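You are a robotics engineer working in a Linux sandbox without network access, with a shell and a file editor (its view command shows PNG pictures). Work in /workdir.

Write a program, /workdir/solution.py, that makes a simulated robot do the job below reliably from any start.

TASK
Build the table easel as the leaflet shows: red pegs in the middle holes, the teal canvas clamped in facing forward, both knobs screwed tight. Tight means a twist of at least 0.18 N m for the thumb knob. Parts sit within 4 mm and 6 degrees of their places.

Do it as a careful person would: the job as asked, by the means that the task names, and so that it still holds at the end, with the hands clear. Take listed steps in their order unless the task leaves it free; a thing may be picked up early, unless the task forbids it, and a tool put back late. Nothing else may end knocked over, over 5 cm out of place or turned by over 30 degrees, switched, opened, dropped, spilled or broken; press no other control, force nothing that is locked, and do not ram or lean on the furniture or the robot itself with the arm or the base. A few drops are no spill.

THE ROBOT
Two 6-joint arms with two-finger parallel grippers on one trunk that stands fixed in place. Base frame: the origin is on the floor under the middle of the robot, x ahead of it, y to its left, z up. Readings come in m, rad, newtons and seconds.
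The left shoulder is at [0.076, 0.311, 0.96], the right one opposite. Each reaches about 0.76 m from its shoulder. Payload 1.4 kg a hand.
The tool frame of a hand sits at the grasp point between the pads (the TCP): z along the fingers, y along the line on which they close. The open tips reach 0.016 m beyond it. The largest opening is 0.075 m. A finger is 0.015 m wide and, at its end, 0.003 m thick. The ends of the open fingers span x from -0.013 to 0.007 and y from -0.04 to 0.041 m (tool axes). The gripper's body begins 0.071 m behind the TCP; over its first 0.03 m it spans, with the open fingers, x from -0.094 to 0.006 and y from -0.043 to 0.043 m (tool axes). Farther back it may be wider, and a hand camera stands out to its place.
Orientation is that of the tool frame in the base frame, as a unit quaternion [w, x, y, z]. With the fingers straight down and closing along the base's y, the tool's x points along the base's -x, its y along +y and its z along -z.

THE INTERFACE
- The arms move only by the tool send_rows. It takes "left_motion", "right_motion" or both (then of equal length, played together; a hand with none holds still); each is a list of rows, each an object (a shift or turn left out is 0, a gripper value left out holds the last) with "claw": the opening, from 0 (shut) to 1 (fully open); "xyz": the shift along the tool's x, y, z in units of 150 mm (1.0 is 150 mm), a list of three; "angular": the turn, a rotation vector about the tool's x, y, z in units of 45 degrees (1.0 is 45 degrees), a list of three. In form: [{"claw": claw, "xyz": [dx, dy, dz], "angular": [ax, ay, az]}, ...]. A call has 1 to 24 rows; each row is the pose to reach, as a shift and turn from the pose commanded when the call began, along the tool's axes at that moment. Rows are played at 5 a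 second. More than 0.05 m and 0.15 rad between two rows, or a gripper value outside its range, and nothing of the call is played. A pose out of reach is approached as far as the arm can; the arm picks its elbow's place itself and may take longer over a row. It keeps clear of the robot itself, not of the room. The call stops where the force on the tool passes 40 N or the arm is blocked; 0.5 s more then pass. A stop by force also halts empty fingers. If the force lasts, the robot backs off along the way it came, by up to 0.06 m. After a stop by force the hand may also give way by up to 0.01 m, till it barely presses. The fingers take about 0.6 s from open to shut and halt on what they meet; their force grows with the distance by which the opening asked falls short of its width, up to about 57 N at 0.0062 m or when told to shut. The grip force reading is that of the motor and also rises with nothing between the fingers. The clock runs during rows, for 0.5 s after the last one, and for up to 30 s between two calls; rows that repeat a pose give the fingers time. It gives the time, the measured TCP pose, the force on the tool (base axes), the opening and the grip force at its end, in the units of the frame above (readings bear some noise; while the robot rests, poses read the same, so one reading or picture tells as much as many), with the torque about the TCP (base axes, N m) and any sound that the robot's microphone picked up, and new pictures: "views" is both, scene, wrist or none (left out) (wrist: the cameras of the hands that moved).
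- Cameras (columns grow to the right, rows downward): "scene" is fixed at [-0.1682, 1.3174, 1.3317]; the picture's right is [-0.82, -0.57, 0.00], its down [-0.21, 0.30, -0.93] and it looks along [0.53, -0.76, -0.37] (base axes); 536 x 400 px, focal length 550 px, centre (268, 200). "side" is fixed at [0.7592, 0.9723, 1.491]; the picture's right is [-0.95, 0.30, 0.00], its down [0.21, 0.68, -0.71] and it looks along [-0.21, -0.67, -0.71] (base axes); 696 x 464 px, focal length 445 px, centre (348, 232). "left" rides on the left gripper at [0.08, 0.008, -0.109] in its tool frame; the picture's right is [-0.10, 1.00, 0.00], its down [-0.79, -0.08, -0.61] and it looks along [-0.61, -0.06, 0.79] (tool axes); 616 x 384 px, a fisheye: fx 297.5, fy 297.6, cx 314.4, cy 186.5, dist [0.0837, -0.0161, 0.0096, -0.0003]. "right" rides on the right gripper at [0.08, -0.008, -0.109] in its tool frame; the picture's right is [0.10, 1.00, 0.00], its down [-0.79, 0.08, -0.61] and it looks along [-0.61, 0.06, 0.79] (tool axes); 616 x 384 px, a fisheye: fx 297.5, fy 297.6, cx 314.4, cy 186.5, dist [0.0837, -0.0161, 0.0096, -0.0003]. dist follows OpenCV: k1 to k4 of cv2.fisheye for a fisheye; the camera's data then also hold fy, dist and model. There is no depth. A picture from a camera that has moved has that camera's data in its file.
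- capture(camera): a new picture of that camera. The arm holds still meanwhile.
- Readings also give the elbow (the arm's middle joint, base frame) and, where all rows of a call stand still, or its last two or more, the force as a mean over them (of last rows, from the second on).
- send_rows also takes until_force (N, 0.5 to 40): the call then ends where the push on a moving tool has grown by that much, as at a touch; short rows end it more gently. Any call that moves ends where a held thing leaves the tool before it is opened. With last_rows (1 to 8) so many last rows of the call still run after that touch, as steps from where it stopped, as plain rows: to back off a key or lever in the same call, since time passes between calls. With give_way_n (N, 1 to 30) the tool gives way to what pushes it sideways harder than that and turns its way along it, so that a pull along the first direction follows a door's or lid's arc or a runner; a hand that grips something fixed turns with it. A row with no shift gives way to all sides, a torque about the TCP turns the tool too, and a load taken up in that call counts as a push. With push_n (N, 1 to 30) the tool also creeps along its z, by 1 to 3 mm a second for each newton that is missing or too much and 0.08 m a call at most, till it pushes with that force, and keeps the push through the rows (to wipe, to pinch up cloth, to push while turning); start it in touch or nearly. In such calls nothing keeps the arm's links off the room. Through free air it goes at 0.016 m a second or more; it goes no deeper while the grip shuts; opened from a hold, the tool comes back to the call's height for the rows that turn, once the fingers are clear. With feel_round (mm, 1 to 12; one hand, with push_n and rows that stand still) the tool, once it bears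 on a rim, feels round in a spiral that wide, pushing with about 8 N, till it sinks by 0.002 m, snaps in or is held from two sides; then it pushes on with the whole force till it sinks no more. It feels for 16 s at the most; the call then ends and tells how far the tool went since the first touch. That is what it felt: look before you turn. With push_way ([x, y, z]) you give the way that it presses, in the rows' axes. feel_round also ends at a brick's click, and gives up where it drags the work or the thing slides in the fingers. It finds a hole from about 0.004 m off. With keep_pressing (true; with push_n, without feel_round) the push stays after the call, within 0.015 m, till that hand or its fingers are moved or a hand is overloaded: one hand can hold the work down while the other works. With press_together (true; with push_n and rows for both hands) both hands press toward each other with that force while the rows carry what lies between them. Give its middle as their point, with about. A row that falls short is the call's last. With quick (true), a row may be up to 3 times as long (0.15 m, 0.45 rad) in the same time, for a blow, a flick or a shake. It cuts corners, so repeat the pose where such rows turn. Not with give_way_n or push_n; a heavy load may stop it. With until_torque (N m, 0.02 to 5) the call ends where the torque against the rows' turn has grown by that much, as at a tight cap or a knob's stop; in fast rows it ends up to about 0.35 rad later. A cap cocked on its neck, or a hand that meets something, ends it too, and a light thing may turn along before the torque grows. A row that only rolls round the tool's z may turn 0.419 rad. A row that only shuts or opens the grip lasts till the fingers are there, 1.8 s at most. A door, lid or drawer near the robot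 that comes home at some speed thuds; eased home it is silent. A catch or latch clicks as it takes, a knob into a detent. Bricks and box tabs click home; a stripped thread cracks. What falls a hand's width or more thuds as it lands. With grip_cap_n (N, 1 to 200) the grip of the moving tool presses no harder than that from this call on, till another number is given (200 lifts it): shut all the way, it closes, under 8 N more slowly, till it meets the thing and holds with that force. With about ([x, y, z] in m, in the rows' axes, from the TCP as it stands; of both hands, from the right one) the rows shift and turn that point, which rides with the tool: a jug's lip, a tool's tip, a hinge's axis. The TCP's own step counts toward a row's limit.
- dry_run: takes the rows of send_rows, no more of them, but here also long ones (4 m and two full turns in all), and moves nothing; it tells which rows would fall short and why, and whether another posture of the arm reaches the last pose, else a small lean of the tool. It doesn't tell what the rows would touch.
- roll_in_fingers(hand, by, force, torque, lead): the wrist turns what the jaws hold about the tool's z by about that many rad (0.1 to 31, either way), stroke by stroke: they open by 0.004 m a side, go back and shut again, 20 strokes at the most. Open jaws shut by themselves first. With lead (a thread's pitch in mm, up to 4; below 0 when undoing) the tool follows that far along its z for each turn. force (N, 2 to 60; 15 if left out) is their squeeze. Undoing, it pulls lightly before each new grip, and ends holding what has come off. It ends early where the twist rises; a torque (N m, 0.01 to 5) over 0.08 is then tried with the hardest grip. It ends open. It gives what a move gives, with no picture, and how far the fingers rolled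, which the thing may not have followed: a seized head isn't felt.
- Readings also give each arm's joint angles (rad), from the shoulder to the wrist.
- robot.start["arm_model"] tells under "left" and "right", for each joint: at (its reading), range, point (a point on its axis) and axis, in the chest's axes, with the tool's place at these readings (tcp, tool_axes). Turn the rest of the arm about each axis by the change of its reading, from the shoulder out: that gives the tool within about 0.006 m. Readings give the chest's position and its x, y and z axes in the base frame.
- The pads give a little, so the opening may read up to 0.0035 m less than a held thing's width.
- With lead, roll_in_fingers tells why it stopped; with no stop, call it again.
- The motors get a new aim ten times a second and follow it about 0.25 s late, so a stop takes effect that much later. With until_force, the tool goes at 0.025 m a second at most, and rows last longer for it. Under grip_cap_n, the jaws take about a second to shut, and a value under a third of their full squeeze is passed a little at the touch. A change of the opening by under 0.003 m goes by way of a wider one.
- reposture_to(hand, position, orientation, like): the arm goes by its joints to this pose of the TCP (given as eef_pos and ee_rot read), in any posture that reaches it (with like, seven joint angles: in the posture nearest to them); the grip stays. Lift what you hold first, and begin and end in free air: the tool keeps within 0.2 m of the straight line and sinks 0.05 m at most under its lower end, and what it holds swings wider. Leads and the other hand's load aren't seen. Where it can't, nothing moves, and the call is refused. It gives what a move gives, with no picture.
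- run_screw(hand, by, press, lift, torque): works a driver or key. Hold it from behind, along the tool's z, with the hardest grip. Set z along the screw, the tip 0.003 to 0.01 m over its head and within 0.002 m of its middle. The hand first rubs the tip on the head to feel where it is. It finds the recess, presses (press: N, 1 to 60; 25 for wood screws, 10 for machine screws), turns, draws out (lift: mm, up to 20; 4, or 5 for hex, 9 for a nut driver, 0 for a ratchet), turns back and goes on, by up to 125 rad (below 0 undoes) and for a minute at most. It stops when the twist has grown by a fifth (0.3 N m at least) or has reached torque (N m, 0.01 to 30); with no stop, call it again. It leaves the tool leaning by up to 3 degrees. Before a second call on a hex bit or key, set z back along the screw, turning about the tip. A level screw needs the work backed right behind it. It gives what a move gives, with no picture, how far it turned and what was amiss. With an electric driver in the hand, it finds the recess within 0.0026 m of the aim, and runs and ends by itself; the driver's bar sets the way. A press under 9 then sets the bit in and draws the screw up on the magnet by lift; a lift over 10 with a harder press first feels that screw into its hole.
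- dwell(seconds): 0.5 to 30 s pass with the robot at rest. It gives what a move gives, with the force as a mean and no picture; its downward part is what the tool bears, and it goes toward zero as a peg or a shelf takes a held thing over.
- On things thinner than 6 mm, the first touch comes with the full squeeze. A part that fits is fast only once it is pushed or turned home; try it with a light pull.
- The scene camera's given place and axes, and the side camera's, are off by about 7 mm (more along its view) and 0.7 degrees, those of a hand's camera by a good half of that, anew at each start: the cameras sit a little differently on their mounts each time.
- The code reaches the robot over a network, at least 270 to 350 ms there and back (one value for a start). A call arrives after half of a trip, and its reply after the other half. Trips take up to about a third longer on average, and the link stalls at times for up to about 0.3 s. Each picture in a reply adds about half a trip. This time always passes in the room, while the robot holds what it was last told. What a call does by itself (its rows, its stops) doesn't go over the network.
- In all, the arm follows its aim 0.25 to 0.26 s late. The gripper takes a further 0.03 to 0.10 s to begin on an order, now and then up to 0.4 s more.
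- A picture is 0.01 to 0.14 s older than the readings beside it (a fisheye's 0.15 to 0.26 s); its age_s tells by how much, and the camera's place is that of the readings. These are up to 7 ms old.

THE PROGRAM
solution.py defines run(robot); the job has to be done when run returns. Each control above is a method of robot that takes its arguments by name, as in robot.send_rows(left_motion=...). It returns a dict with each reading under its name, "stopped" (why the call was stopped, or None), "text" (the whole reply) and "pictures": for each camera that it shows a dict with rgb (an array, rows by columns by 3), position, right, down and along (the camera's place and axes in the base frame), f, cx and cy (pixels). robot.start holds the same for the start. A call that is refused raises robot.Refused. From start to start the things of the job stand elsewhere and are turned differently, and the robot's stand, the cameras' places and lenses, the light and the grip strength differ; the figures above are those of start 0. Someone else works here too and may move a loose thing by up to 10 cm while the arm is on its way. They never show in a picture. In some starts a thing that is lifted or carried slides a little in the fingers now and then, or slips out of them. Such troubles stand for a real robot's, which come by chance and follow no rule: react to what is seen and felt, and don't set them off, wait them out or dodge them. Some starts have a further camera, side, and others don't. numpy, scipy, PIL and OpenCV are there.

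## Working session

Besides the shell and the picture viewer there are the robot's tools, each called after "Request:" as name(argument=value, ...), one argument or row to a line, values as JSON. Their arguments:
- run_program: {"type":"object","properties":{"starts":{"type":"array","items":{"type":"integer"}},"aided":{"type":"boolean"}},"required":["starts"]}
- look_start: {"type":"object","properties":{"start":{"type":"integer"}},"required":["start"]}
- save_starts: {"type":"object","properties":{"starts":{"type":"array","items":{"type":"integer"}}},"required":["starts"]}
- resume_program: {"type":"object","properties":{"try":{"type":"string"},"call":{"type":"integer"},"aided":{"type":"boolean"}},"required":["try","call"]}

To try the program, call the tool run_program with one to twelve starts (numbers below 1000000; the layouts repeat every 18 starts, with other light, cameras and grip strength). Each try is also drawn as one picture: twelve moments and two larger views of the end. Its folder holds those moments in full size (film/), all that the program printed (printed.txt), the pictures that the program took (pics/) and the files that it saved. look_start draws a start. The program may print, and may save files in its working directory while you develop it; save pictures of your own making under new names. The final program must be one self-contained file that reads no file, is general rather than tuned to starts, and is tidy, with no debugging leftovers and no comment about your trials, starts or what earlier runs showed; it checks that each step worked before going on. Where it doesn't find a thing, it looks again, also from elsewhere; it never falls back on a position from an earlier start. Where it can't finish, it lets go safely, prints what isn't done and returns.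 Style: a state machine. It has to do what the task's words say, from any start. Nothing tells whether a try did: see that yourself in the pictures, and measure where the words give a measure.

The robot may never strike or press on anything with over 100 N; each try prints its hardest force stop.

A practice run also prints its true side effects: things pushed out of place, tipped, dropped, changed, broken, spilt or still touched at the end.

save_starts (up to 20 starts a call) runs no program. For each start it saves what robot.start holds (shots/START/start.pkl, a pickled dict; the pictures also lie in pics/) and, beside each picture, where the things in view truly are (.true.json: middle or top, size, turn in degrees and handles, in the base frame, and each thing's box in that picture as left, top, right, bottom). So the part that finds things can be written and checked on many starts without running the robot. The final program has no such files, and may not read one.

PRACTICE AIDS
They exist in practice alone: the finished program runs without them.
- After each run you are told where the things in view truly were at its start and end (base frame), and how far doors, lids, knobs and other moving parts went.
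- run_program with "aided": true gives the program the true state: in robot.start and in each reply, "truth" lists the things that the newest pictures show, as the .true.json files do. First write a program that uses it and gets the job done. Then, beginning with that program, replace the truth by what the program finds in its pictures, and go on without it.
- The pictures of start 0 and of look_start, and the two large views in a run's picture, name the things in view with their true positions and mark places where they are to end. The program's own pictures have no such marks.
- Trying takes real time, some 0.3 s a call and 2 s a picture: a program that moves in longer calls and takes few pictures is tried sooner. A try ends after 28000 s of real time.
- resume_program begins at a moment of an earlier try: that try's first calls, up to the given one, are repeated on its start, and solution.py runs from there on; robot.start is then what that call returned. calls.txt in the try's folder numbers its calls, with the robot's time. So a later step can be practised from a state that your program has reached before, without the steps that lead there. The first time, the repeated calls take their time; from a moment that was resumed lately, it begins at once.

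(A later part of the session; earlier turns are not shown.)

```bash
cd /workdir && grep -v "^  look\|^ adv\|^== CHOOSE" runs/027_start175/log.txt | cut -c1-200 | head -150
```

```text
== SURVEY upright 0 call 0 t 0 cpu 1
   cand foot 0.63 0.94 177 [ 520.0  132.0  740.0] -70.0
   cand foot 0.63 0.51 179 [ 520.0  132.0  740.0] 110.0
   cand foot 0.50 0.43 177 [ 576.0  152.0  740.0] 110.0
   cand foot 0.50 0.94 176 [ 576.0  152.0  740.0] -70.0
   cand leaflet 0.85 0.75 306 [ 762.5  442.7  740.0] -91.0
   cand ledge 0.73 0.91 444 [ 496.0  476.0  740.0] -160.0
   cand ledge 0.73 0.80 439 [ 496.0  476.0  740.0] 20.0
   cand ledge 0.53 0.47 459 [ 456.0  460.0  740.0] 20.0
   cand ledge 0.53 0.47 468 [ 456.0  460.0  740.0] -160.0
   cand upright 0.83 0.92 306 [ 370.6  368.0  747.0] 92.0
   cand upright 0.83 0.71 291 [ 637.4  376.0  747.0] -88.0
   cand upright 0.82 0.86 321 [ 342.6  316.0  747.0] 88.0
   cand upright 0.82 0.63 310 [ 609.4  308.0  747.0] -92.0
   cand upright 0.81 0.67 340 [ 581.4  308.0  747.0] -92.0
   cand upright 0.81 0.70 344 [ 314.6  316.0  747.0] 88.0
   cand upright 0.79 0.76 320 [ 609.4  376.0  747.0] -88.0
   cand upright 0.79 0.66 337 [ 342.6  368.0  747.0] 92.0
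   cand upright 0.83 0.83 277 [ 394.5  368.8  747.0] 92.0
   cand upright 0.83 0.70 253 [ 661.4  376.7  747.0] -88.0
   cand upright 0.83 0.91 301 [ 382.6  368.4  747.0] 92.0
   cand upright 0.83 0.71 277 [ 649.4  376.3  747.0] -88.0
   cand upright 0.83 0.92 306 [ 370.6  368.0  747.0] 92.0
   cand upright 0.83 0.71 294 [ 637.4  376.0  747.0] -88.0
   cand upright 0.83 0.91 305 [ 358.6  367.7  747.0] 92.0
   cand upright 0.83 0.75 318 [ 625.4  375.6  747.0] -88.0
   cand upright 0.83 0.73 330 [ 346.6  367.3  747.0] 92.0
   cand upright 0.83 0.75 323 [ 613.5  375.2  747.0] -88.0
   cand upright 0.83 0.87 319 [ 342.6  316.0  747.0] 88.0
   cand upright 0.83 0.63 311 [ 609.4  308.0  747.0] -92.0
   cand upright 0.83 0.69 331 [ 581.4  308.0  747.0] -92.0
   cand upright 0.83 0.67 346 [ 314.6  316.0  747.0] 88.0
   cand upright 0.83 0.74 297 [ 366.5  315.2  747.0] 88.0
   cand upright 0.83 0.61 284 [ 633.4  307.3  747.0] -92.0
   cand upright 0.83 0.87 318 [ 354.6  315.6  747.0] 88.0
   cand upright 0.83 0.63 302 [ 621.4  307.7  747.0] -92.0
   cand upright 0.83 0.87 319 [ 342.6  316.0  747.0] 88.0
   cand upright 0.83 0.63 310 [ 609.4  308.0  747.0] -92.0
   cand upright 0.83 0.87 318 [ 330.6  316.3  747.0] 88.0
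   cand upright 0.83 0.70 326 [ 597.4  308.4  747.0] -92.0
   cand upright 0.83 0.69 342 [ 318.6  316.7  747.0] 88.0
   cand upright 0.83 0.69 330 [ 585.5  308.8  747.0] -92.0
   cand clamp 0.58 0.65 212 [ 700.0  -32.0  740.0] 106.0
   cand clamp 0.58 0.52 206 [ 700.0  -32.0  740.0] -74.0
   cand clamp 0.54 0.16 300 [ 560.0 -276.0  740.0] 99.0
   cand clamp 0.54 0.16 293 [ 560.0 -276.0  740.0] -81.0
   cand clamp 0.53 0.26 225 [ 596.0 -136.0  740.0] -87.0
   cand clamp 0.53 0.31 216 [ 596.0 -136.0  740.0] 93.0
   cand clamp 0.53 0.28 244 [ 588.0 -100.0  740.0] 87.0
   cand clamp 0.53 0.28 244 [ 588.0 -100.0  740.0] -93.0
   cand canvas block 0.86 0.74 206 [ 616.0 -119.2  740.0] -88.0
   cand canvas block 0.66 0.38 219 [ 596.0 -115.2  740.0] 88.0
   teal 0.34815094
   teal 0.0
   cand rail 0.84 0.94 228 [ 488.0  -68.0  740.0] 154.0
   cand peg block 0.75 0.86 149 [ 558.0 -274.0  740.0] 88.0
   cand peg 0.83 0.75 44 [ 732.8 -364.2  747.0] 156.0
   cand peg 0.83 0.35 44 [ 731.2 -367.8  747.0] -24.0
   cand peg 0.79 0.85 55 [ 529.5 -171.3  747.0] 48.0
   cand peg 0.79 0.38 53 [ 526.5 -168.7  747.0] -132.0
   cand peg 0.82 0.73 44 [ 732.8 -364.2  747.0] 156.0
   cand peg 0.82 0.34 45 [ 731.2 -367.8  747.0] -24.0
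   cand cup 0.79 0.91 54 [ 418.0 -240.0  740.0] 0.0
   cand cup 0.72 0.89 49 [ 486.0 -320.0  740.0] 0.0
   cand cup 0.72 0.90 48 [ 488.0 -320.0  740.0] 0.0
   cand cup 0.55 0.37 56 [ 338.0 -146.0  740.0] 0.0
   cand cup 0.53 0.04 20 [ 684.0 -186.0  740.0] 0.0
   cand knob 0.85 0.85 28 [ 688.0 -180.0  740.0] 0.0
   cand knob 0.84 0.86 68 [ 342.0 -146.0  740.0] 0.0
   cand knob 0.85 0.85 28 [ 688.0 -180.0  740.0] 0.0
== SWEEP upright 0 call 26 t 48 cpu 19
  far [('peg', array([ 733.1, -365.9,  747.0])), ('clamp', array([ 699.5,  -32.6,  748.5]))]
   plan peg [[1, 5]] to 712 -420 159 worth 0.25
  take upright 0.98 left 23 skew 0 [ 393.2  -51.1  747.0]
  grip miss [   1.1   -0.6    0.6   -0.1    0.1    0.2]
  opening 18.9
  in hand change [  -0.0    0.5    0.6    0.7   -0.0   -0.3]
== SWEEP upright 0 call 42 t 103 cpu 24
  far [('peg', array([ 733.1, -366.2,  747.0])), ('clamp', array([ 699.8,  -32.7,  748.5]))]
   plan peg [[1, 5]] to 712 -420 159 worth 0.24
  take upright 1.41 right 55 skew 0 
  grip miss [   1.4    0.9    1.4   -0.1    0.1   -0.2]
  opening 19.2
  in hand change [  -0.2    1.1   -0.4    0.1    0.0   -0.1]
== SWEEP upright 0 call 54 t 133 cpu 27
  far [('peg', array([ 733.0, -366.1,  747.0])), ('clamp', array([ 699.8,  -32.5,  748.5]))]
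   plan peg [[1, 5]] to 712 -420 159 worth 0.24
Trouble while trying to push a part to where a hand can take it: the jaws are empty: the upright has slipped out
   at send:1247 < play:1273 < follow:1297 < travel:1309 < go:2391 < make:3276 < sweep:3565
== RECOVER upright 0 call 56 t 139 cpu 29
== SEARCH upright 0 call 56 t 139 cpu 29
   cand upright 0.73 0.47 293 [ 527.7 -341.5  747.0] -146.0
   cand upright 0.73 0.43 296 [ 378.6 -120.0  747.0] 34.0
   cand upright 0.73 0.50 288 [ 394.6 -144.0  747.0] 34.0
   cand upright 0.73 0.45 291 [ 543.7 -365.5  747.0] -146.0
   cand upright 0.73 0.44 286 [ 408.0 -163.9  747.0] 34.0
   cand upright 0.73 0.42 288 [ 557.1 -385.4  747.0] -146.0
   cand upright 0.73 0.46 290 [ 401.3 -154.0  747.0] 34.0
   cand upright 0.73 0.43 283 [ 550.4 -375.4  747.0] -146.0
   cand upright 0.73 0.50 289 [ 394.6 -144.0  747.0] 34.0
   cand upright 0.73 0.46 290 [ 543.7 -365.5  747.0] -146.0
   cand upright 0.73 0.50 284 [ 387.8 -134.1  747.0] 34.0
   cand upright 0.73 0.47 291 [ 537.0 -355.5  747.0] -146.0
   cand upright 0.73 0.48 298 [ 381.1 -124.1  747.0] 34.0
   cand upright 0.73 0.48 293 [ 530.3 -345.6  747.0] -146.0
  search upright True [ 469.1 -254.8  747.0]  [([0.481, 0.308, 0.747], -93.0, 90), ([0.472, -0.256, 0.75], -132.0, 90)]
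== SWEEP upright 0 call 66 t 169 cpu 32
  far [('peg', array([ 732.9, -366.3,  747.0])), ('clamp', array([ 699.4,  -32.5,  748.5]))]
   plan peg [[1, 5]] to 712 -420 159 worth 0.25
  take upright 0.96 left 23 skew 0 [ 370.0  -40.8  747.0]
  grip miss [  -1.2    0.1    1.5    0.2   -0.4    0.3]
  opening 19.2
  in hand change [  -0.0    2.0   -1.9    0.5    0.1   -0.5]
== SWEEP upright 0 call 84 t 215 cpu 37
  far [('peg', array([ 733.1, -366.4,  747.0])), ('clamp', array([ 698.4,  -33.6,  748.4]))]
   plan peg [[1, 5]] to 712 -420 159 worth 0.25
  take upright 1.41 right 55 skew 0 
  grip miss [  -0.2   -0.0    1.0   -0.1   -0.0   -0.1]
  opening 18.8
  in hand change [  -0.1    1.7    0.5   -0.0   -0.0   -0.1]
== SWEEP upright 0 call 95 t 243 cpu 40
  far [('peg', array([ 733.0, -366.3,  747.0])), ('clamp', array([ 698.3,  -33.6,  748.4]))]
   plan peg [[1, 5]] to 712 -420 159 worth 0.25
  push peg right [  -3.6   -9.3    0.0] 60 [ 733.0 -366.4  747.0] [([0.53, -0.17, 0.747], 43.0, 90), ([0.735, -0.366, 0.747], 160.0, 90)]
  pushed [ 711.3 -422.3  747.0] off [   0.0    0.0    0.0    0.0    0.0    0.0] [([0.53, -0.17, 0.747], 43.0, 90), ([0.71, -0.42, 0.747], 159.0, 90)] [   0.4   -1.6    1.1   -0.2   -0.1    0.1]
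== SEARCH upright 0 call 108 t 273 cpu 43
   cand peg 0.70 0.87 74 [ 710.4 -417.6  747.0] 168.0
   cand peg 0.70 0.40 73 [ 709.5 -421.6  747.0] -12.0
  search peg True [ 709.2 -419.1  747.0]  [([0.53, -0.17, 0.747], 43.0, 90), ([0.71, -0.42, 0.747], 159.0, 90)]
== SWEEP upright 0 call 115 t 291 cpu 46
  far [('clamp', array([ 698.3,  -33.6,  748.4]))]
   plan clamp [[7, 6], [0, 3]] to 706 11 136 worth 0.30
   plan clamp [[8, 6], [0, 9]] to 691 69 128 worth 0.38
   plan clamp [[0, 9], [7, 3]] to 691 74 123 worth 0.33
   plan clamp [[8, 1], [1, 2], [0, 2]] to 682 -12 124 worth 0.26
   plan clamp [[8, 1], [0, 8], [7, 4]] to 705 73 133 worth 0.37
   plan clamp [[0, 2], [8, 3], [1, 4]] to 698 -10 139 worth 0.31
   plan clamp [[9, 1], [0, 2], [1, 5]] to 678 -14 131 worth 0.38
   plan clamp [[8, 1], [8, 4], [0, 8]] to 697 66 127 worth 0.35
   plan clamp [[9, 1], [7, 3], [0, 9]] to 684 68 123 worth 0.36
   plan clamp [[6, 1], [7, 6], [0, 5]] to 698 6 136 worth 0.35
   plan clamp [[9, 5], [1, 6], [0, 3]] to 691 -5 136 worth 0.36
   plan clamp [[8, 1], [8, 1], [0, 9]] to 683 71 118 worth 0.27
   plan clamp [[6, 3], [7, 6], [0, 6]] to 696 -6 136 worth 0.33
   plan clamp [[8, 1], [9, 1], [0, 2], [1, 4]] to 697 -7 133 worth 0.29
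   plan clamp [[7, 6], [0, 3]] to 706 11 136 worth 0.30
== SWEEP upright 0 call 123 t 317 cpu 54
  far [('clamp', array([ 698.2,  -33.6,  748.4]))]
   plan clamp [[7, 6], [0, 4]] to 699 18 136 worth 0.36
  take upright 1.34 right 56 skew 0 
```

```bash
cd /workdir && grep -v "^ adv\|^== CHOOSE\|^   cand\|^   plan\|^   at" runs/027_start175/log.txt | cut -c1-230 | awk '/call 2[0-9][0-9] /{f=1} f' | head -90
```

```text
== CHECK upright 0 call 233 t 564 cpu 74
  misplacement upright [   0.5    1.0    0.5] 0.6
  misplacement upright [   0.5    1.0    0.5] 0.6
== SWEEP upright 1 call 233 t 564 cpu 74
  far []
== FETCH upright 1 call 233 t 564 cpu 75
  fetch upright 0.99 False
  take upright 1.23 right 43 skew 0 
  look r 236 upr 0.44/142 can 0.90/79 can 0.78/44 rai 0.98/38 peg 0.73/51 cup 0.99/29 cup 0.06/11 peg 0.96/34
  moved? upright (np.float64(52.09613619208523), np.float64(105.47999999999999)) (np.float64(62.853793914629115), np.float64(144.14305668783902)) [ 370.7 -114.8  747.0]
  look r 238 upr 0.46/154 can 0.83/70 can 0.71/36 rai 0.93/36 peg 0.67/42 cup 0.97/29 cup 0.98/9 peg 0.91/35
  moved? upright (np.float64(67.03914777643591), np.float64(139.12)) (np.float64(71.1829270389457), np.float64(160.0)) [ 553.3 -384.2  747.0]
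Trouble while trying to pick up the next part: the upright is not where it was
== RECOVER upright 1 call 238 t 581 cpu 77
== SEARCH upright 1 call 238 t 581 cpu 77
  look r 240 upr 0.70/111
  look r 242 upr 0.50/119 can 0.85/15
  look r 244 foo 0.75/58 upr 0.44/122 can 0.83/59 can 0.79/54
  search upright True [ 468.9 -257.8  746.9]  [([0.499, 0.182, 0.888], -75.0, 13), ([0.472, -0.256, 0.75], -132.0, 90)]
== SWEEP upright 1 call 244 t 594 cpu 80
  far []
== FETCH upright 1 call 244 t 594 cpu 81
  fetch upright 0.99 False
  take upright 1.13 right 45 skew 0 
  look r 247 upr 0.41/132 can 0.87/64 can 0.78/48 rai 1.00/35 peg 0.81/56 cup 0.94/30 cup 0.82/9 peg 0.91/35
  look r 249 upr 0.40/149 can 0.85/63 can 0.79/44 rai 0.87/19 peg 0.76/52 cup 0.95/31 cup 0.65/8 peg 0.93/35
Trouble while trying to pick up the next part: the upright is not where it was
== RECOVER upright 1 call 249 t 608 cpu 82
== SEARCH upright 1 call 251 t 614 cpu 83
  look r 253 upr 0.71/123
  look l 257 upr 0.41/126 can 0.97/31 can 0.82/8 rai 1.00/91
  look r 261 upr 0.45/145
  search upright True [ 469.1 -256.3  747.0]  [([0.499, 0.182, 0.888], -75.0, 13), ([0.472, -0.256, 0.75], -132.0, 90)]
== SWEEP upright 1 call 261 t 645 cpu 87
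  far []
== FETCH upright 1 call 261 t 645 cpu 87
  fetch upright 0.99 False
  take upright 0.88 right 43 skew 0 
  look r 263 upr 0.42/158 can 0.88/76 can 0.76/42 rai 1.00/39 peg 0.67/50 cup 0.96/29 cup 0.99/8 peg 0.94/34
  look r 265 upr 0.44/163 can 0.81/71 can 0.71/38 rai 0.97/50 peg 0.64/40 cup 0.99/29 cup 0.95/7 peg 0.89/35
  moved? upright (np.float64(73.39610488153241), np.float64(153.41655650371212)) (np.float64(71.23133373706791), np.float64(159.0)) [ 534.2 -355.2  747.0]
Trouble while trying to pick up the next part: the upright is not where it was
== RECOVER upright 1 call 265 t 656 cpu 90
== SEARCH upright 1 call 267 t 661 cpu 90
  look r 269 foo 0.97/8 upr 0.67/116 can 0.91/38 rai 1.00/57 cup 0.96/22
  look r 271 foo 0.83/12 lea 0.80/26 upr 0.52/98 can 0.86/48 can 0.89/66 cla 0.81/104 rai 1.00/59
  look r 273 upr 0.72/92
  search upright True [ 452.7 -232.2  746.8]  [([0.499, 0.182, 0.888], -75.0, 13), ([0.472, -0.256, 0.75], -132.0, 90)]
== SWEEP upright 1 call 273 t 676 cpu 94
  far []
== FETCH upright 1 call 273 t 676 cpu 94
  fetch upright 0.99 False
  take upright 0.71 right 16 skew 0 [ 470.9 -211.3  747.0]
  look r 275 upr 0.45/112 can 0.87/61 can 0.74/38 rai 0.98/6 peg 0.83/66 cup 1.00/21 cup 0.84/14 peg 0.89/36
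  moved? upright (np.float64(48.458071160413546), np.float64(97.32)) (np.float64(48.14092241815923), np.float64(123.0)) [ 382.9 -147.7  747.0]
  look r 277 upr 0.49/102 can 0.82/58 can 0.73/37 peg 0.82/64 cup 1.00/26 cup 0.78/7 peg 0.92/36
  grip miss [   0.6    1.2    0.2   -0.2   -0.0   -0.1]
  opening 13.3
Trouble while trying to pick up the next part: the upright should hold the jaws 20 mm apart, but they shut to 13 mm
== RECOVER upright 1 call 282 t 700 cpu 96
== SEARCH upright 1 call 284 t 704 cpu 96
  look r 286 foo 0.82/105 upr 0.60/101 upr 0.84/106 rai 0.96/69 kno 0.78/30
  look r 288 foo 0.94/106 upr 0.65/94 upr 0.90/46 can 0.82/53 can 0.88/47 rai 1.00/85 peg 0.78/59 cup 0.84/14
  look r 290 foo 0.98/28 lea 0.71/81 upr 0.47/109 can 0.90/59 can 0.82/72 rai 1.00/83 peg 0.83/39
  search upright True [ 465.6 -252.1  747.0]  [([0.499, 0.182, 0.888], -75.0, 13), ([0.472, -0.256, 0.75], -66.0, 90)]
== SWEEP upright 1 call 290 t 717 cpu 100
  far []
== FETCH upright 1 call 290 t 717 cpu 101
  fetch upright 0.99 False
  take upright 0.63 right 26 skew 0 [ 506.5 -275.0  747.0]
  look r 293 upr 0.48/96 can 0.88/56 can 0.78/44 peg 0.72/77 cup 1.00/24 cup 0.66/18 peg 0.93/34
  look r 295 upr 0.44/93 can 0.86/47 can 0.73/44 peg 0.74/65 cup 0.93/31 cup 0.79/12 peg 0.98/34
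  grip miss [   0.8    1.4   -1.1   -0.1    0.2    0.1]
  opening 13.5
Trouble while trying to pick up the next part: the upright should hold the jaws 20 mm apart, but they shut to 14 mm
== RECOVER upright 1 call 299 t 741 cpu 103
== SEARCH upright 1 call 301 t 745 cpu 103
  look r 303 upr 0.64/125
  look r 305 foo 0.89/113 upr 0.59/108 upr 0.86/95
  look r 307 upr 0.61/116 can 0.78/48 can 0.70/21 peg 0.89/60 cup 0.96/21 cup 0.92/26
  search upright True [ 471.6 -254.6  746.9]  [([0.499, 0.182, 0.888], -75.0, 13), ([0.472, -0.256, 0.75], -66.0, 90)]
== SWEEP upright 1 call 307 t 759 cpu 107
  far []
== FETCH upright 1 call 307 t 759 cpu 108
  fetch upright 0.99 False
  take upright 0.78 right 45 skew 0 
  look r 309 upr 0.40/141 can 0.89/64 can 0.79/48 rai 1.00/32 peg 0.79/57 cup 0.96/28 cup 0.73/9 peg 0.90/35
  look r 311 upr 0.40/147 can 0.85/63 can 0.78/45 rai 0.94/20 peg 0.79/50 cup 0.99/29 cup 0.56/8 peg 0.89/35
Trouble while trying to pick up the next part: the upright is not where it was
== RECOVER upright 1 call 311 t 771 cpu 110
```

```bash
cd /workdir && cat src/ga_finding.py; cat src/g_survey.py
```

```text
# ---------------------------------------------------------------- finding things

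WHOLE_TABLE = (0.16, 0.94, -0.56, 0.88)
INVENTORY = {"foot": 1, "leaflet": 1, "ledge": 1, "upright": 2, "clamp": 1, "canvas block": 1,
             "canvas": 1, "rail": 1, "peg block": 1, "peg": 2, "cup": 2, "knob": 2}
IN_GROOVE = shift(0, 0, 0.006)
ON_EASEL = vec(0.002, 0.002, 0.003, 0.02, 0.02, 0.015)

# The ways in which a thing may rest, each with the height at which its outline is plainest.
RESTS = {kind: [(LYING[kind], height)] for kind, height in {
    "foot": 0.026, "leaflet": 0.0, "ledge": 0.0135, "upright": 0.0135, "canvas block": 0.0,
    "clamp": 0.0165, "rail": 0.0115, "peg block": 0.025, "peg": 0.007, "knob": 0.014, "cup": 0.02}.items()}
RESTS["peg"].append((shift(0, 0, 0.026), 0.036))
SEARCH_COLOURS = {**PAINT, **dict.fromkeys(("canvas block", "peg block", "clamp"), ("brown", "maroon"))}


def silhouette(view, camera, placed):
    """The pixels that these placed shapes cover."""
    mask = np.zeros(view.image.shape[:2], np.uint8)
    for shape, T in placed:
        for solid in shape.solids:
            points = apply(inv(camera) @ T, solid.wires)
            points = points[points[:, 2] > 0.005]
            if len(points) > 2:
                cv2.fillConvexPoly(mask, cv2.convexHull(np.round(view.project(points)).astype(np.int32)), 1)
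    return cv2.dilate(mask, np.ones((5, 5), np.uint8))


def colour_map(belief, views, cells, colours, see_through=()):
    """How well the pictures show these colours at each cell, where no known thing is in the way."""
    total, weights = np.zeros((2,) + cells.shape[:2], np.float32)
    size, coarse = cells.shape[1::-1], cv2.resize(cells, None, fx=0.25, fy=0.25, interpolation=cv2.INTER_AREA)
    for view in views:
        camera = belief.camera(view)
        seen = apply(inv(camera), coarse)
        pixels = cv2.resize(view.project(seen).astype(np.float32), size)
        known = [(b.shape, b.pose) for b in belief.bodies if b.kind not in see_through]
        free = 1 - silhouette(view, camera, known + view.hands(belief)).astype(np.float32)
        weight = cv2.resize((view.inside(view.project(seen), 6) / (seen ** 2).sum(2) ** 2).astype(np.float32), size)
        weight *= sample(free, pixels)
        total += weight * sample(view.likeness(colours), pixels)
        weights += weight
    return (total + 0.3) / (weights + 1)


def stencil(kind, rest, height, pixel):
    """A thing's outline from above as a filter: plus inside it, minus round it and in its holes.
    At height 0, only the front edge of its base is meant."""
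    shape = SHAPES[kind]
    middle = apply(rest, shape.middle - (height == 0) * (shape.half[1] - 0.01) * EY) * vec(1, 1, 0)
    count = int(norm((rest[:2, :3] @ shape.half)) / pixel) + 7
    steps = np.arange(-count, count + 1) * pixel
    x, y = np.meshgrid(steps, steps, indexing="ij")
    points = apply(inv(rest), np.dstack([x, y, np.full(x.shape, height)]) + middle)
    inside = shape.depth(points) < 0
    for outline, normal in shape.rims:
        if (rest[:3, :3] @ normal)[2] > 0.9:
            inside &= Solid(np.vstack([outline + 0.05 * normal, outline - 0.05 * normal])).depth(points) > 0
    front = points[..., 1] < shape.corners[:, 1].min() + (0.02 if height == 0 else 1)
    if height == 0:
        inside = front & (np.abs(points - shape.middle) < shape.half)[..., :2].all(-1)
    away = ndimage.distance_transform_edt(~ndimage.binary_fill_holes(inside)) * pixel
    around = ~inside & front & (away < 0.013) & ((away == 0) | (away > 0.0045))
    return np.float32(inside / inside.sum() - around / around.sum()), middle


def candidates(belief, views, kind, region):
    """The poses, likeliest first, at which the pictures' colours suggest such a thing."""
    shape, found = SHAPES[kind], []
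    pixel = 0.004 if shape.radius > 0.06 else 0.002
    x, y = (np.arange(4 * int((high - low) / pixel / 4)) * pixel + low for low, high in (region[:2], region[2:]))
    x, y = np.meshgrid(x, y, indexing="ij")
    for rest, height in RESTS[kind]:
        cells = np.dstack([x, y, np.full(x.shape, TABLE_Z + height)])
        shown = colour_map(belief, views, cells, SEARCH_COLOURS[kind], ("peg block",) * (kind == "peg"))
        kernel, middle = stencil(kind, rest, height, pixel)
        count = 1 if kind in ROUND and abs(rest[2, 2]) > 0.9 else 2 * int(max(1.6 * shape.radius / pixel, 12))
        scores, yaws = np.full(x.shape, -1.0), np.zeros(x.shape)
        for yaw in np.arange(count) * 2 * np.pi / count:
            spin = cv2.getRotationMatrix2D((len(kernel) // 2,) * 2, np.degrees(yaw), 1)
            score = cv2.filter2D(shown, -1, cv2.warpAffine(kernel, spin, kernel.shape))
            yaws[score > scores], scores = yaw, np.maximum(scores, score)
        if belief.table:
            scores[belief.table.depth(cells) > -0.005] = -1
        for twin in belief.all(kind):
            scores[np.hypot(x - twin.middle[0], y - twin.middle[1]) < 1.5 * shape.half.min()] = -1
        peaks = (scores > 0.2) & (scores == ndimage.maximum_filter(scores, 2 * int(0.012 / pixel) + 1))
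        found += [(scores[i, j], flat(x[i, j], y[i, j], TABLE_Z, yaws[i, j]), shift(*-middle) @ rest)
                  for i, j in np.argwhere(peaks)]
    return sorted(found, key=lambda item: -item[0])


def rest_doubt(kind, T):
    tilt = 0.05 if kind == "leaflet" or kind == "peg" and T[2, 2] > 0.9 else 0.001
    size = SHAPES[kind].radius
    return vec(0.002 + 0.02 * size, 0.002 + 0.02 * size, 0.0002 + tilt / 30, tilt, tilt, 0.0018 / size + 0.02)


def best_views(belief, views, kind, T, count):
    """The views that show most of such a thing at T."""
    def lines(view):
        camera = belief.camera(view)
        outline = Outline(view, camera, SHAPES[kind], T, T[:3, 3], belief.scenery(view), [])
        return outline.weight.sum()
    return sorted(views, key=lines, reverse=True)[:count]


def support(belief, views, kind, T, doubt):
    """How many lines of such a thing's outline at T the views bear out, and how many it has."""
    body = belief.suppose(kind, T, doubt)
    fits = [belief.fit(view, body) for view in views]
    return sum(fit.evidence for fit in fits), sum(fit.lines for fit in fits)


def best_borne_out(belief, views, kind, options, changes):
    """Of these candidates, changed in these ways and turned either way round, the one whose
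    outline the views show best: a list of one, or of none."""
    most, best = 0.0, []
    for score, spot, rest in options:
        telling = best_views(belief, views, kind, spot @ rest, 3)
        flips = kind in ("foot", "ledge", "upright", "clamp") or kind in ROUND and abs(rest[2, 2]) < 0.9
        for change, flip in itertools.product(changes, (0, np.pi)[:1 + flips]):
            changed = spot @ change @ turn(EZ, flip)
            T = changed @ rest
            evidence, lines = support(belief, telling, kind, T, rest_doubt(kind, T))
            quality = evidence / (lines + 3)
            print("   cand", kind, "%.2f %.2f %d" % (score, quality, lines), T[:3, 3] * 1e3, np.degrees(yaw_of(T)).round())  #D
            if quality > 0.45 and quality * score ** 0.5 > most:
                most, best = quality * score ** 0.5, [(score, changed, rest)]
    return best


def find(belief, views, kind, region=WHOLE_TABLE):
    """The pose of one more thing of this kind that the views show on the table, or None."""
    if kind == "canvas":
        return find_canvas(belief, views)
    options, best = candidates(belief, views, kind, region)[:4], []
    options = [option for option in options if option[0] > 0.7 * options[0][0]]
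    for yaws in ([0], [-0.35, -0.17, 0.17, 0.35]):
        best = best or best_borne_out(belief, views, kind, options, [turn(EZ, yaw) for yaw in yaws])
    if kind == "upright":
        best = best_borne_out(belief, views, kind, best, [shift(0, 0.012 * k, 0) for k in range(-2, 3)])
    return next((spot @ rest for _, spot, rest in best), None)


def find_on_easel(belief, views, place, depths):
    """The pose at which the views show a part on its way into this place, or None."""
    seat, best = belief.foot.pose @ place.local, (FAIR_FIT, None)
    for depth in depths:
        T = seat @ shift(0, 0, depth)
        evidence, lines = support(belief, views, place.kind, T, ON_EASEL)
        print("   on easel", place.kind, "%.0f %.2f %d" % (depth * 1e3, evidence / (lines + 3), lines))  #D
        best = max(best, (evidence / (lines + 3), T), key=lambda item: item[0])
    return best[1]


def learn_from(belief, views, body):
    for view in views:
        fit = belief.fit(view, body)
        if fit.good:
            belief.learn(fit)


def settle_on(belief, views, kind, T):
    """Add a thing at about T, and learn from all the views that show it."""
    order = best_views(belief, views, kind, T, len(views))
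    learn_from(belief, order, belief.add(kind, T, rest_doubt(kind, T)))


def find_again(belief, views, body, region, place=None):
    """Put a lost body where the views show it: at this place of the easel, if one is given, or
    on the table. Tells whether they do."""
    with belief.lacking([body] + belief.riders(body)):
        depths = np.linspace(0, place.entry, 2 + int(place.entry / 0.006)) if place else []
        on_easel = place and find_on_easel(belief, views, place, depths)
        T = find(belief, views, body.kind, region) if on_easel is None else on_easel
    if T is None:
        return False
    if on_easel is None:
        belief.put(body, None, T, rest_doubt(body.kind, T))
    else:
        belief.put(body, belief.foot, T, ON_EASEL)
    learn_from(belief, best_views(belief, views, body.kind, T, len(views)), body)
    return True


def find_first_foot(belief, views):
    """Find the foot before the arms' errors are known: in the one picture that shows it best."""
    scores = [(candidates(belief, [view], "foot", (0.2, 0.9, -0.3, 0.7)) + [(0,)])[0][0] for view in views]
    for k in np.argsort(scores)[::-1][:3]:
        T = find(belief, [views[k]], "foot")
        if T is not None:
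            settle_on(belief, [views[k]], "foot", T)
            foot = belief.foot
            belief.loosen(foot, (0.02, 0.02, 0, 0, 0, 0.06))
            learn_from(belief, [views[k]] + [views[j] for j in np.argsort(scores)[::-1] if j != k], foot)
            return foot
    return None


def hints(belief, views, kinds):
    """Points on the table at which the views' colours suggest things of these kinds."""
    return np.array([spot[:3, 3] + 0.015 * EZ for kind in kinds if kind in RESTS
                     for _, spot, _ in candidates(belief, views, kind, WHOLE_TABLE)[:2]])


def find_canvas(belief, views):
    """The canvas stands in its block's groove; its teal face tells which way round."""
    best = 0.15, None
    x, z = np.meshgrid(np.linspace(-0.06, 0.06, 24), np.linspace(0.03, 0.09, 12))
    for block in belief.all("canvas block"):
        for T in (block.pose @ IN_GROOVE, block.pose @ turn(EZ, np.pi) @ IN_GROOVE):
            face = apply(T, np.dstack([x, np.full(x.shape, -0.008), z]))
            facing = [view for view in views if apply(inv(T), belief.camera(view)[:3, 3])[1] < -0.03]
            teal = colour_map(belief, facing, face, ("teal",), ("canvas block",)).mean() * bool(facing)
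            print("   teal", teal)  #D
            best = max(best, (teal, T), key=lambda item: item[0])
    return best[1]


def take_stock(belief, views):
    """Find in the views what is still missing of the inventory; tells which kinds remain missing.
    The knobs are found anew each time, as a cup seen from afar may pass for one."""
    belief.bodies = [body for body in belief.bodies if body.kind != "knob"]
    if not belief.all("foot") and not find_first_foot(belief, views):
        return list(INVENTORY)
    belief.table = table_outline(belief, views)
    for kind, count in INVENTORY.items():
        for _ in range(count - len(belief.all(kind))):
            T = find(belief, views, kind)
            if T is not None:
                settle_on(belief, views, kind, T)
    return [kind for kind, count in INVENTORY.items() if len(belief.all(kind)) < count]
from f_motion import *

# ---------------------------------------------------------------- looking

# Joint angles, in degrees, from which the hands' cameras see the whole table between them.
SURVEY = {
    "left": ((-26, 5, 92, 81, 1, 26), (-32, 40, 49, 80, 12, 22), (-17, 35, 61, 72, 6, -39),
             (15, 19, 91, 70, -10, 40), (22, 20, 76, 63, 11, -31), (38, 10, 88, 81, -7, -39)),
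    "right": ((41, 21, 74, 78, 9, -31), (37, 42, 46, 80, -13, -32), (21, 24, 84, 66, 8, -72),
              (3, 33, 65, 62, -5, 46), (12, 19, 77, 73, -20, -2), (6, -5, 102, 81, 0, 4)),
}
PARKED = vec(1.0, -0.05, 1.45, 1.2, 0, 0)


def parked(arm):
    return PARKED * vec(SIDE[arm.hand], 1, 1, 1, 1, 1)


def table_outline(belief, views):
    """The table's top as a flat solid, from where the pictures show its colour."""
    x, y = np.meshgrid(np.arange(0.1, 1.1, 0.005), np.arange(-0.8, 1.1, 0.005), indexing="ij")
    cells = np.dstack([x, y, np.full(x.shape, TABLE_Z)])
    green = np.zeros(x.shape, bool)
    for view in views:
        seen = apply(inv(belief.camera(view)), cells)
        pixels = view.project(seen)
        green |= (view.inside(pixels) & (np.linalg.norm(seen, axis=2) < 0.6)
                  & (sample(view.likeness(("table",)), pixels) > 0.6))
    labels, _ = ndimage.label(ndimage.binary_opening(green, iterations=2))
    top = cells[labels == 1 + np.argmax(np.bincount(labels.ravel())[1:])]
    top = top[ConvexHull(top[:, :2]).vertices]
    return Solid(np.vstack([top - EZ, top + EZ]))


def vantages(arm, point, room, distances, random, count=4000):
    """Clear postures from which the arm's camera looks at the point past its own fingers; first
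    those from which nothing hides it."""
    out = point - arm_base(arm.hand)
    R = (axis_turns(2, np.arctan2(out[1], out[0]) + random.uniform(-0.5, 0.5, count))
         @ axis_turns(1, -random.uniform(-0.1, 1.6, count))
         @ axis_turns(0, random.uniform(-0.9, 0.9, count))
         @ axis_turns(2, random.uniform(-1.8, 1.8, count)) @ TOOL_DOWN)
    rays = np.column_stack([random.uniform(-0.4, 0.4, count), random.uniform(-0.42, -0.18, count),
                            np.ones(count)])
    rays *= (random.uniform(*distances, count) / np.linalg.norm(rays, axis=1))[:, None]
    poses = np.tile(np.eye(4), (count, 1, 1))
    poses[:, :3, :3] = R
    poses[:, :3, 3] = point - np.einsum("nij,nj->ni", R, apply(arm.camera_in_tool(), rays))
    Q, spare = arm.solve(poses)
    easy = (spare > 0.08) & (Q[:, 2] > rad(36))
    Q, eyes = Q[easy], poses[easy, :3] @ arm.camera_in_tool()[:, 3]
    screens = [(shape, T) for shape, T in room.obstacles if shape.depth(apply(inv(T), point)) > 0.002]
    Q = Q[np.argsort(hidden(point, eyes, screens, 0.0), kind="stable")[:250]]
    return Q[room.gaps(Q) > TRAVEL_GAP] if len(Q) else Q


def shown(arm, q, points, placed):
    """How well the arm's camera would show each of these points on the table from a posture."""
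    T = arm.tool(q)
    camera = T @ arm.camera_in_tool()
    seen = apply(inv(camera), points)
    free = ~hidden(camera[:3, 3], points, placed + hand_shapes(arm.opening, T), 0.008)
    distance = np.linalg.norm(seen, axis=1)
    steep = (camera[2, 3] - TABLE_Z) / distance
    return arm.lens.inside(arm.lens.project(seen), 20) * free * np.minimum(0.42 * steep / distance, 1)


def best_vantages(belief, arm, other, points, bodies, room):
    """Postures for a look, first those whose picture would tell most about how the two bodies
    stand to each other at these points."""
    pivot = np.mean(points, axis=0)
    J = np.vstack([belief.jacobian(body, pivot) for body in bodies])
    prior = np.diag(np.tile(vec(4e-4, 4e-4, 4e-4, 4e-3, 4e-3, 4e-3) ** 2, 3))
    prior[:12, :12] += J @ belief.spread @ J.T
    prior[12:, 12:] *= 50
    between = np.vstack([lever(shift(*pivot), point)[:3] for point in points])
    between = np.hstack([between, -between, 0 * between])
    scored = []
    for q in vantages(arm, pivot, room, (0.11, 0.32), belief.random)[:30]:
        T = arm.tool(q)
        precision = np.linalg.inv(prior)
        for k, body in enumerate(bodies):
            others = ([(b.shape, b.pose) for b in belief.bodies if b is not body]
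                      + hand_shapes(arm.opening, T) + other.gripper())
            camera = T @ arm.camera_in_tool()
            shape, colours = body.looks_from(camera[:3, 3])
            outline = Outline(arm.lens, camera, shape, body.pose, pivot, others, [])
            A = np.zeros((len(outline.pixels), 18))
            A[:, 6 * k:6 * k + 6], A[:, 12:] = outline.jacobian, -outline.jacobian
            precision += A.T @ (A * outline.weight[:, None] * (0.003 if "linen" in colours else 0.3))
        scored.append((np.sqrt(np.trace(between @ np.linalg.inv(precision) @ between.T) / len(points))
                       + 1e-4 * joint_way(q, arm.q), q))
    return [q for _, q in sorted(scored, key=lambda pair: pair[0])]
```

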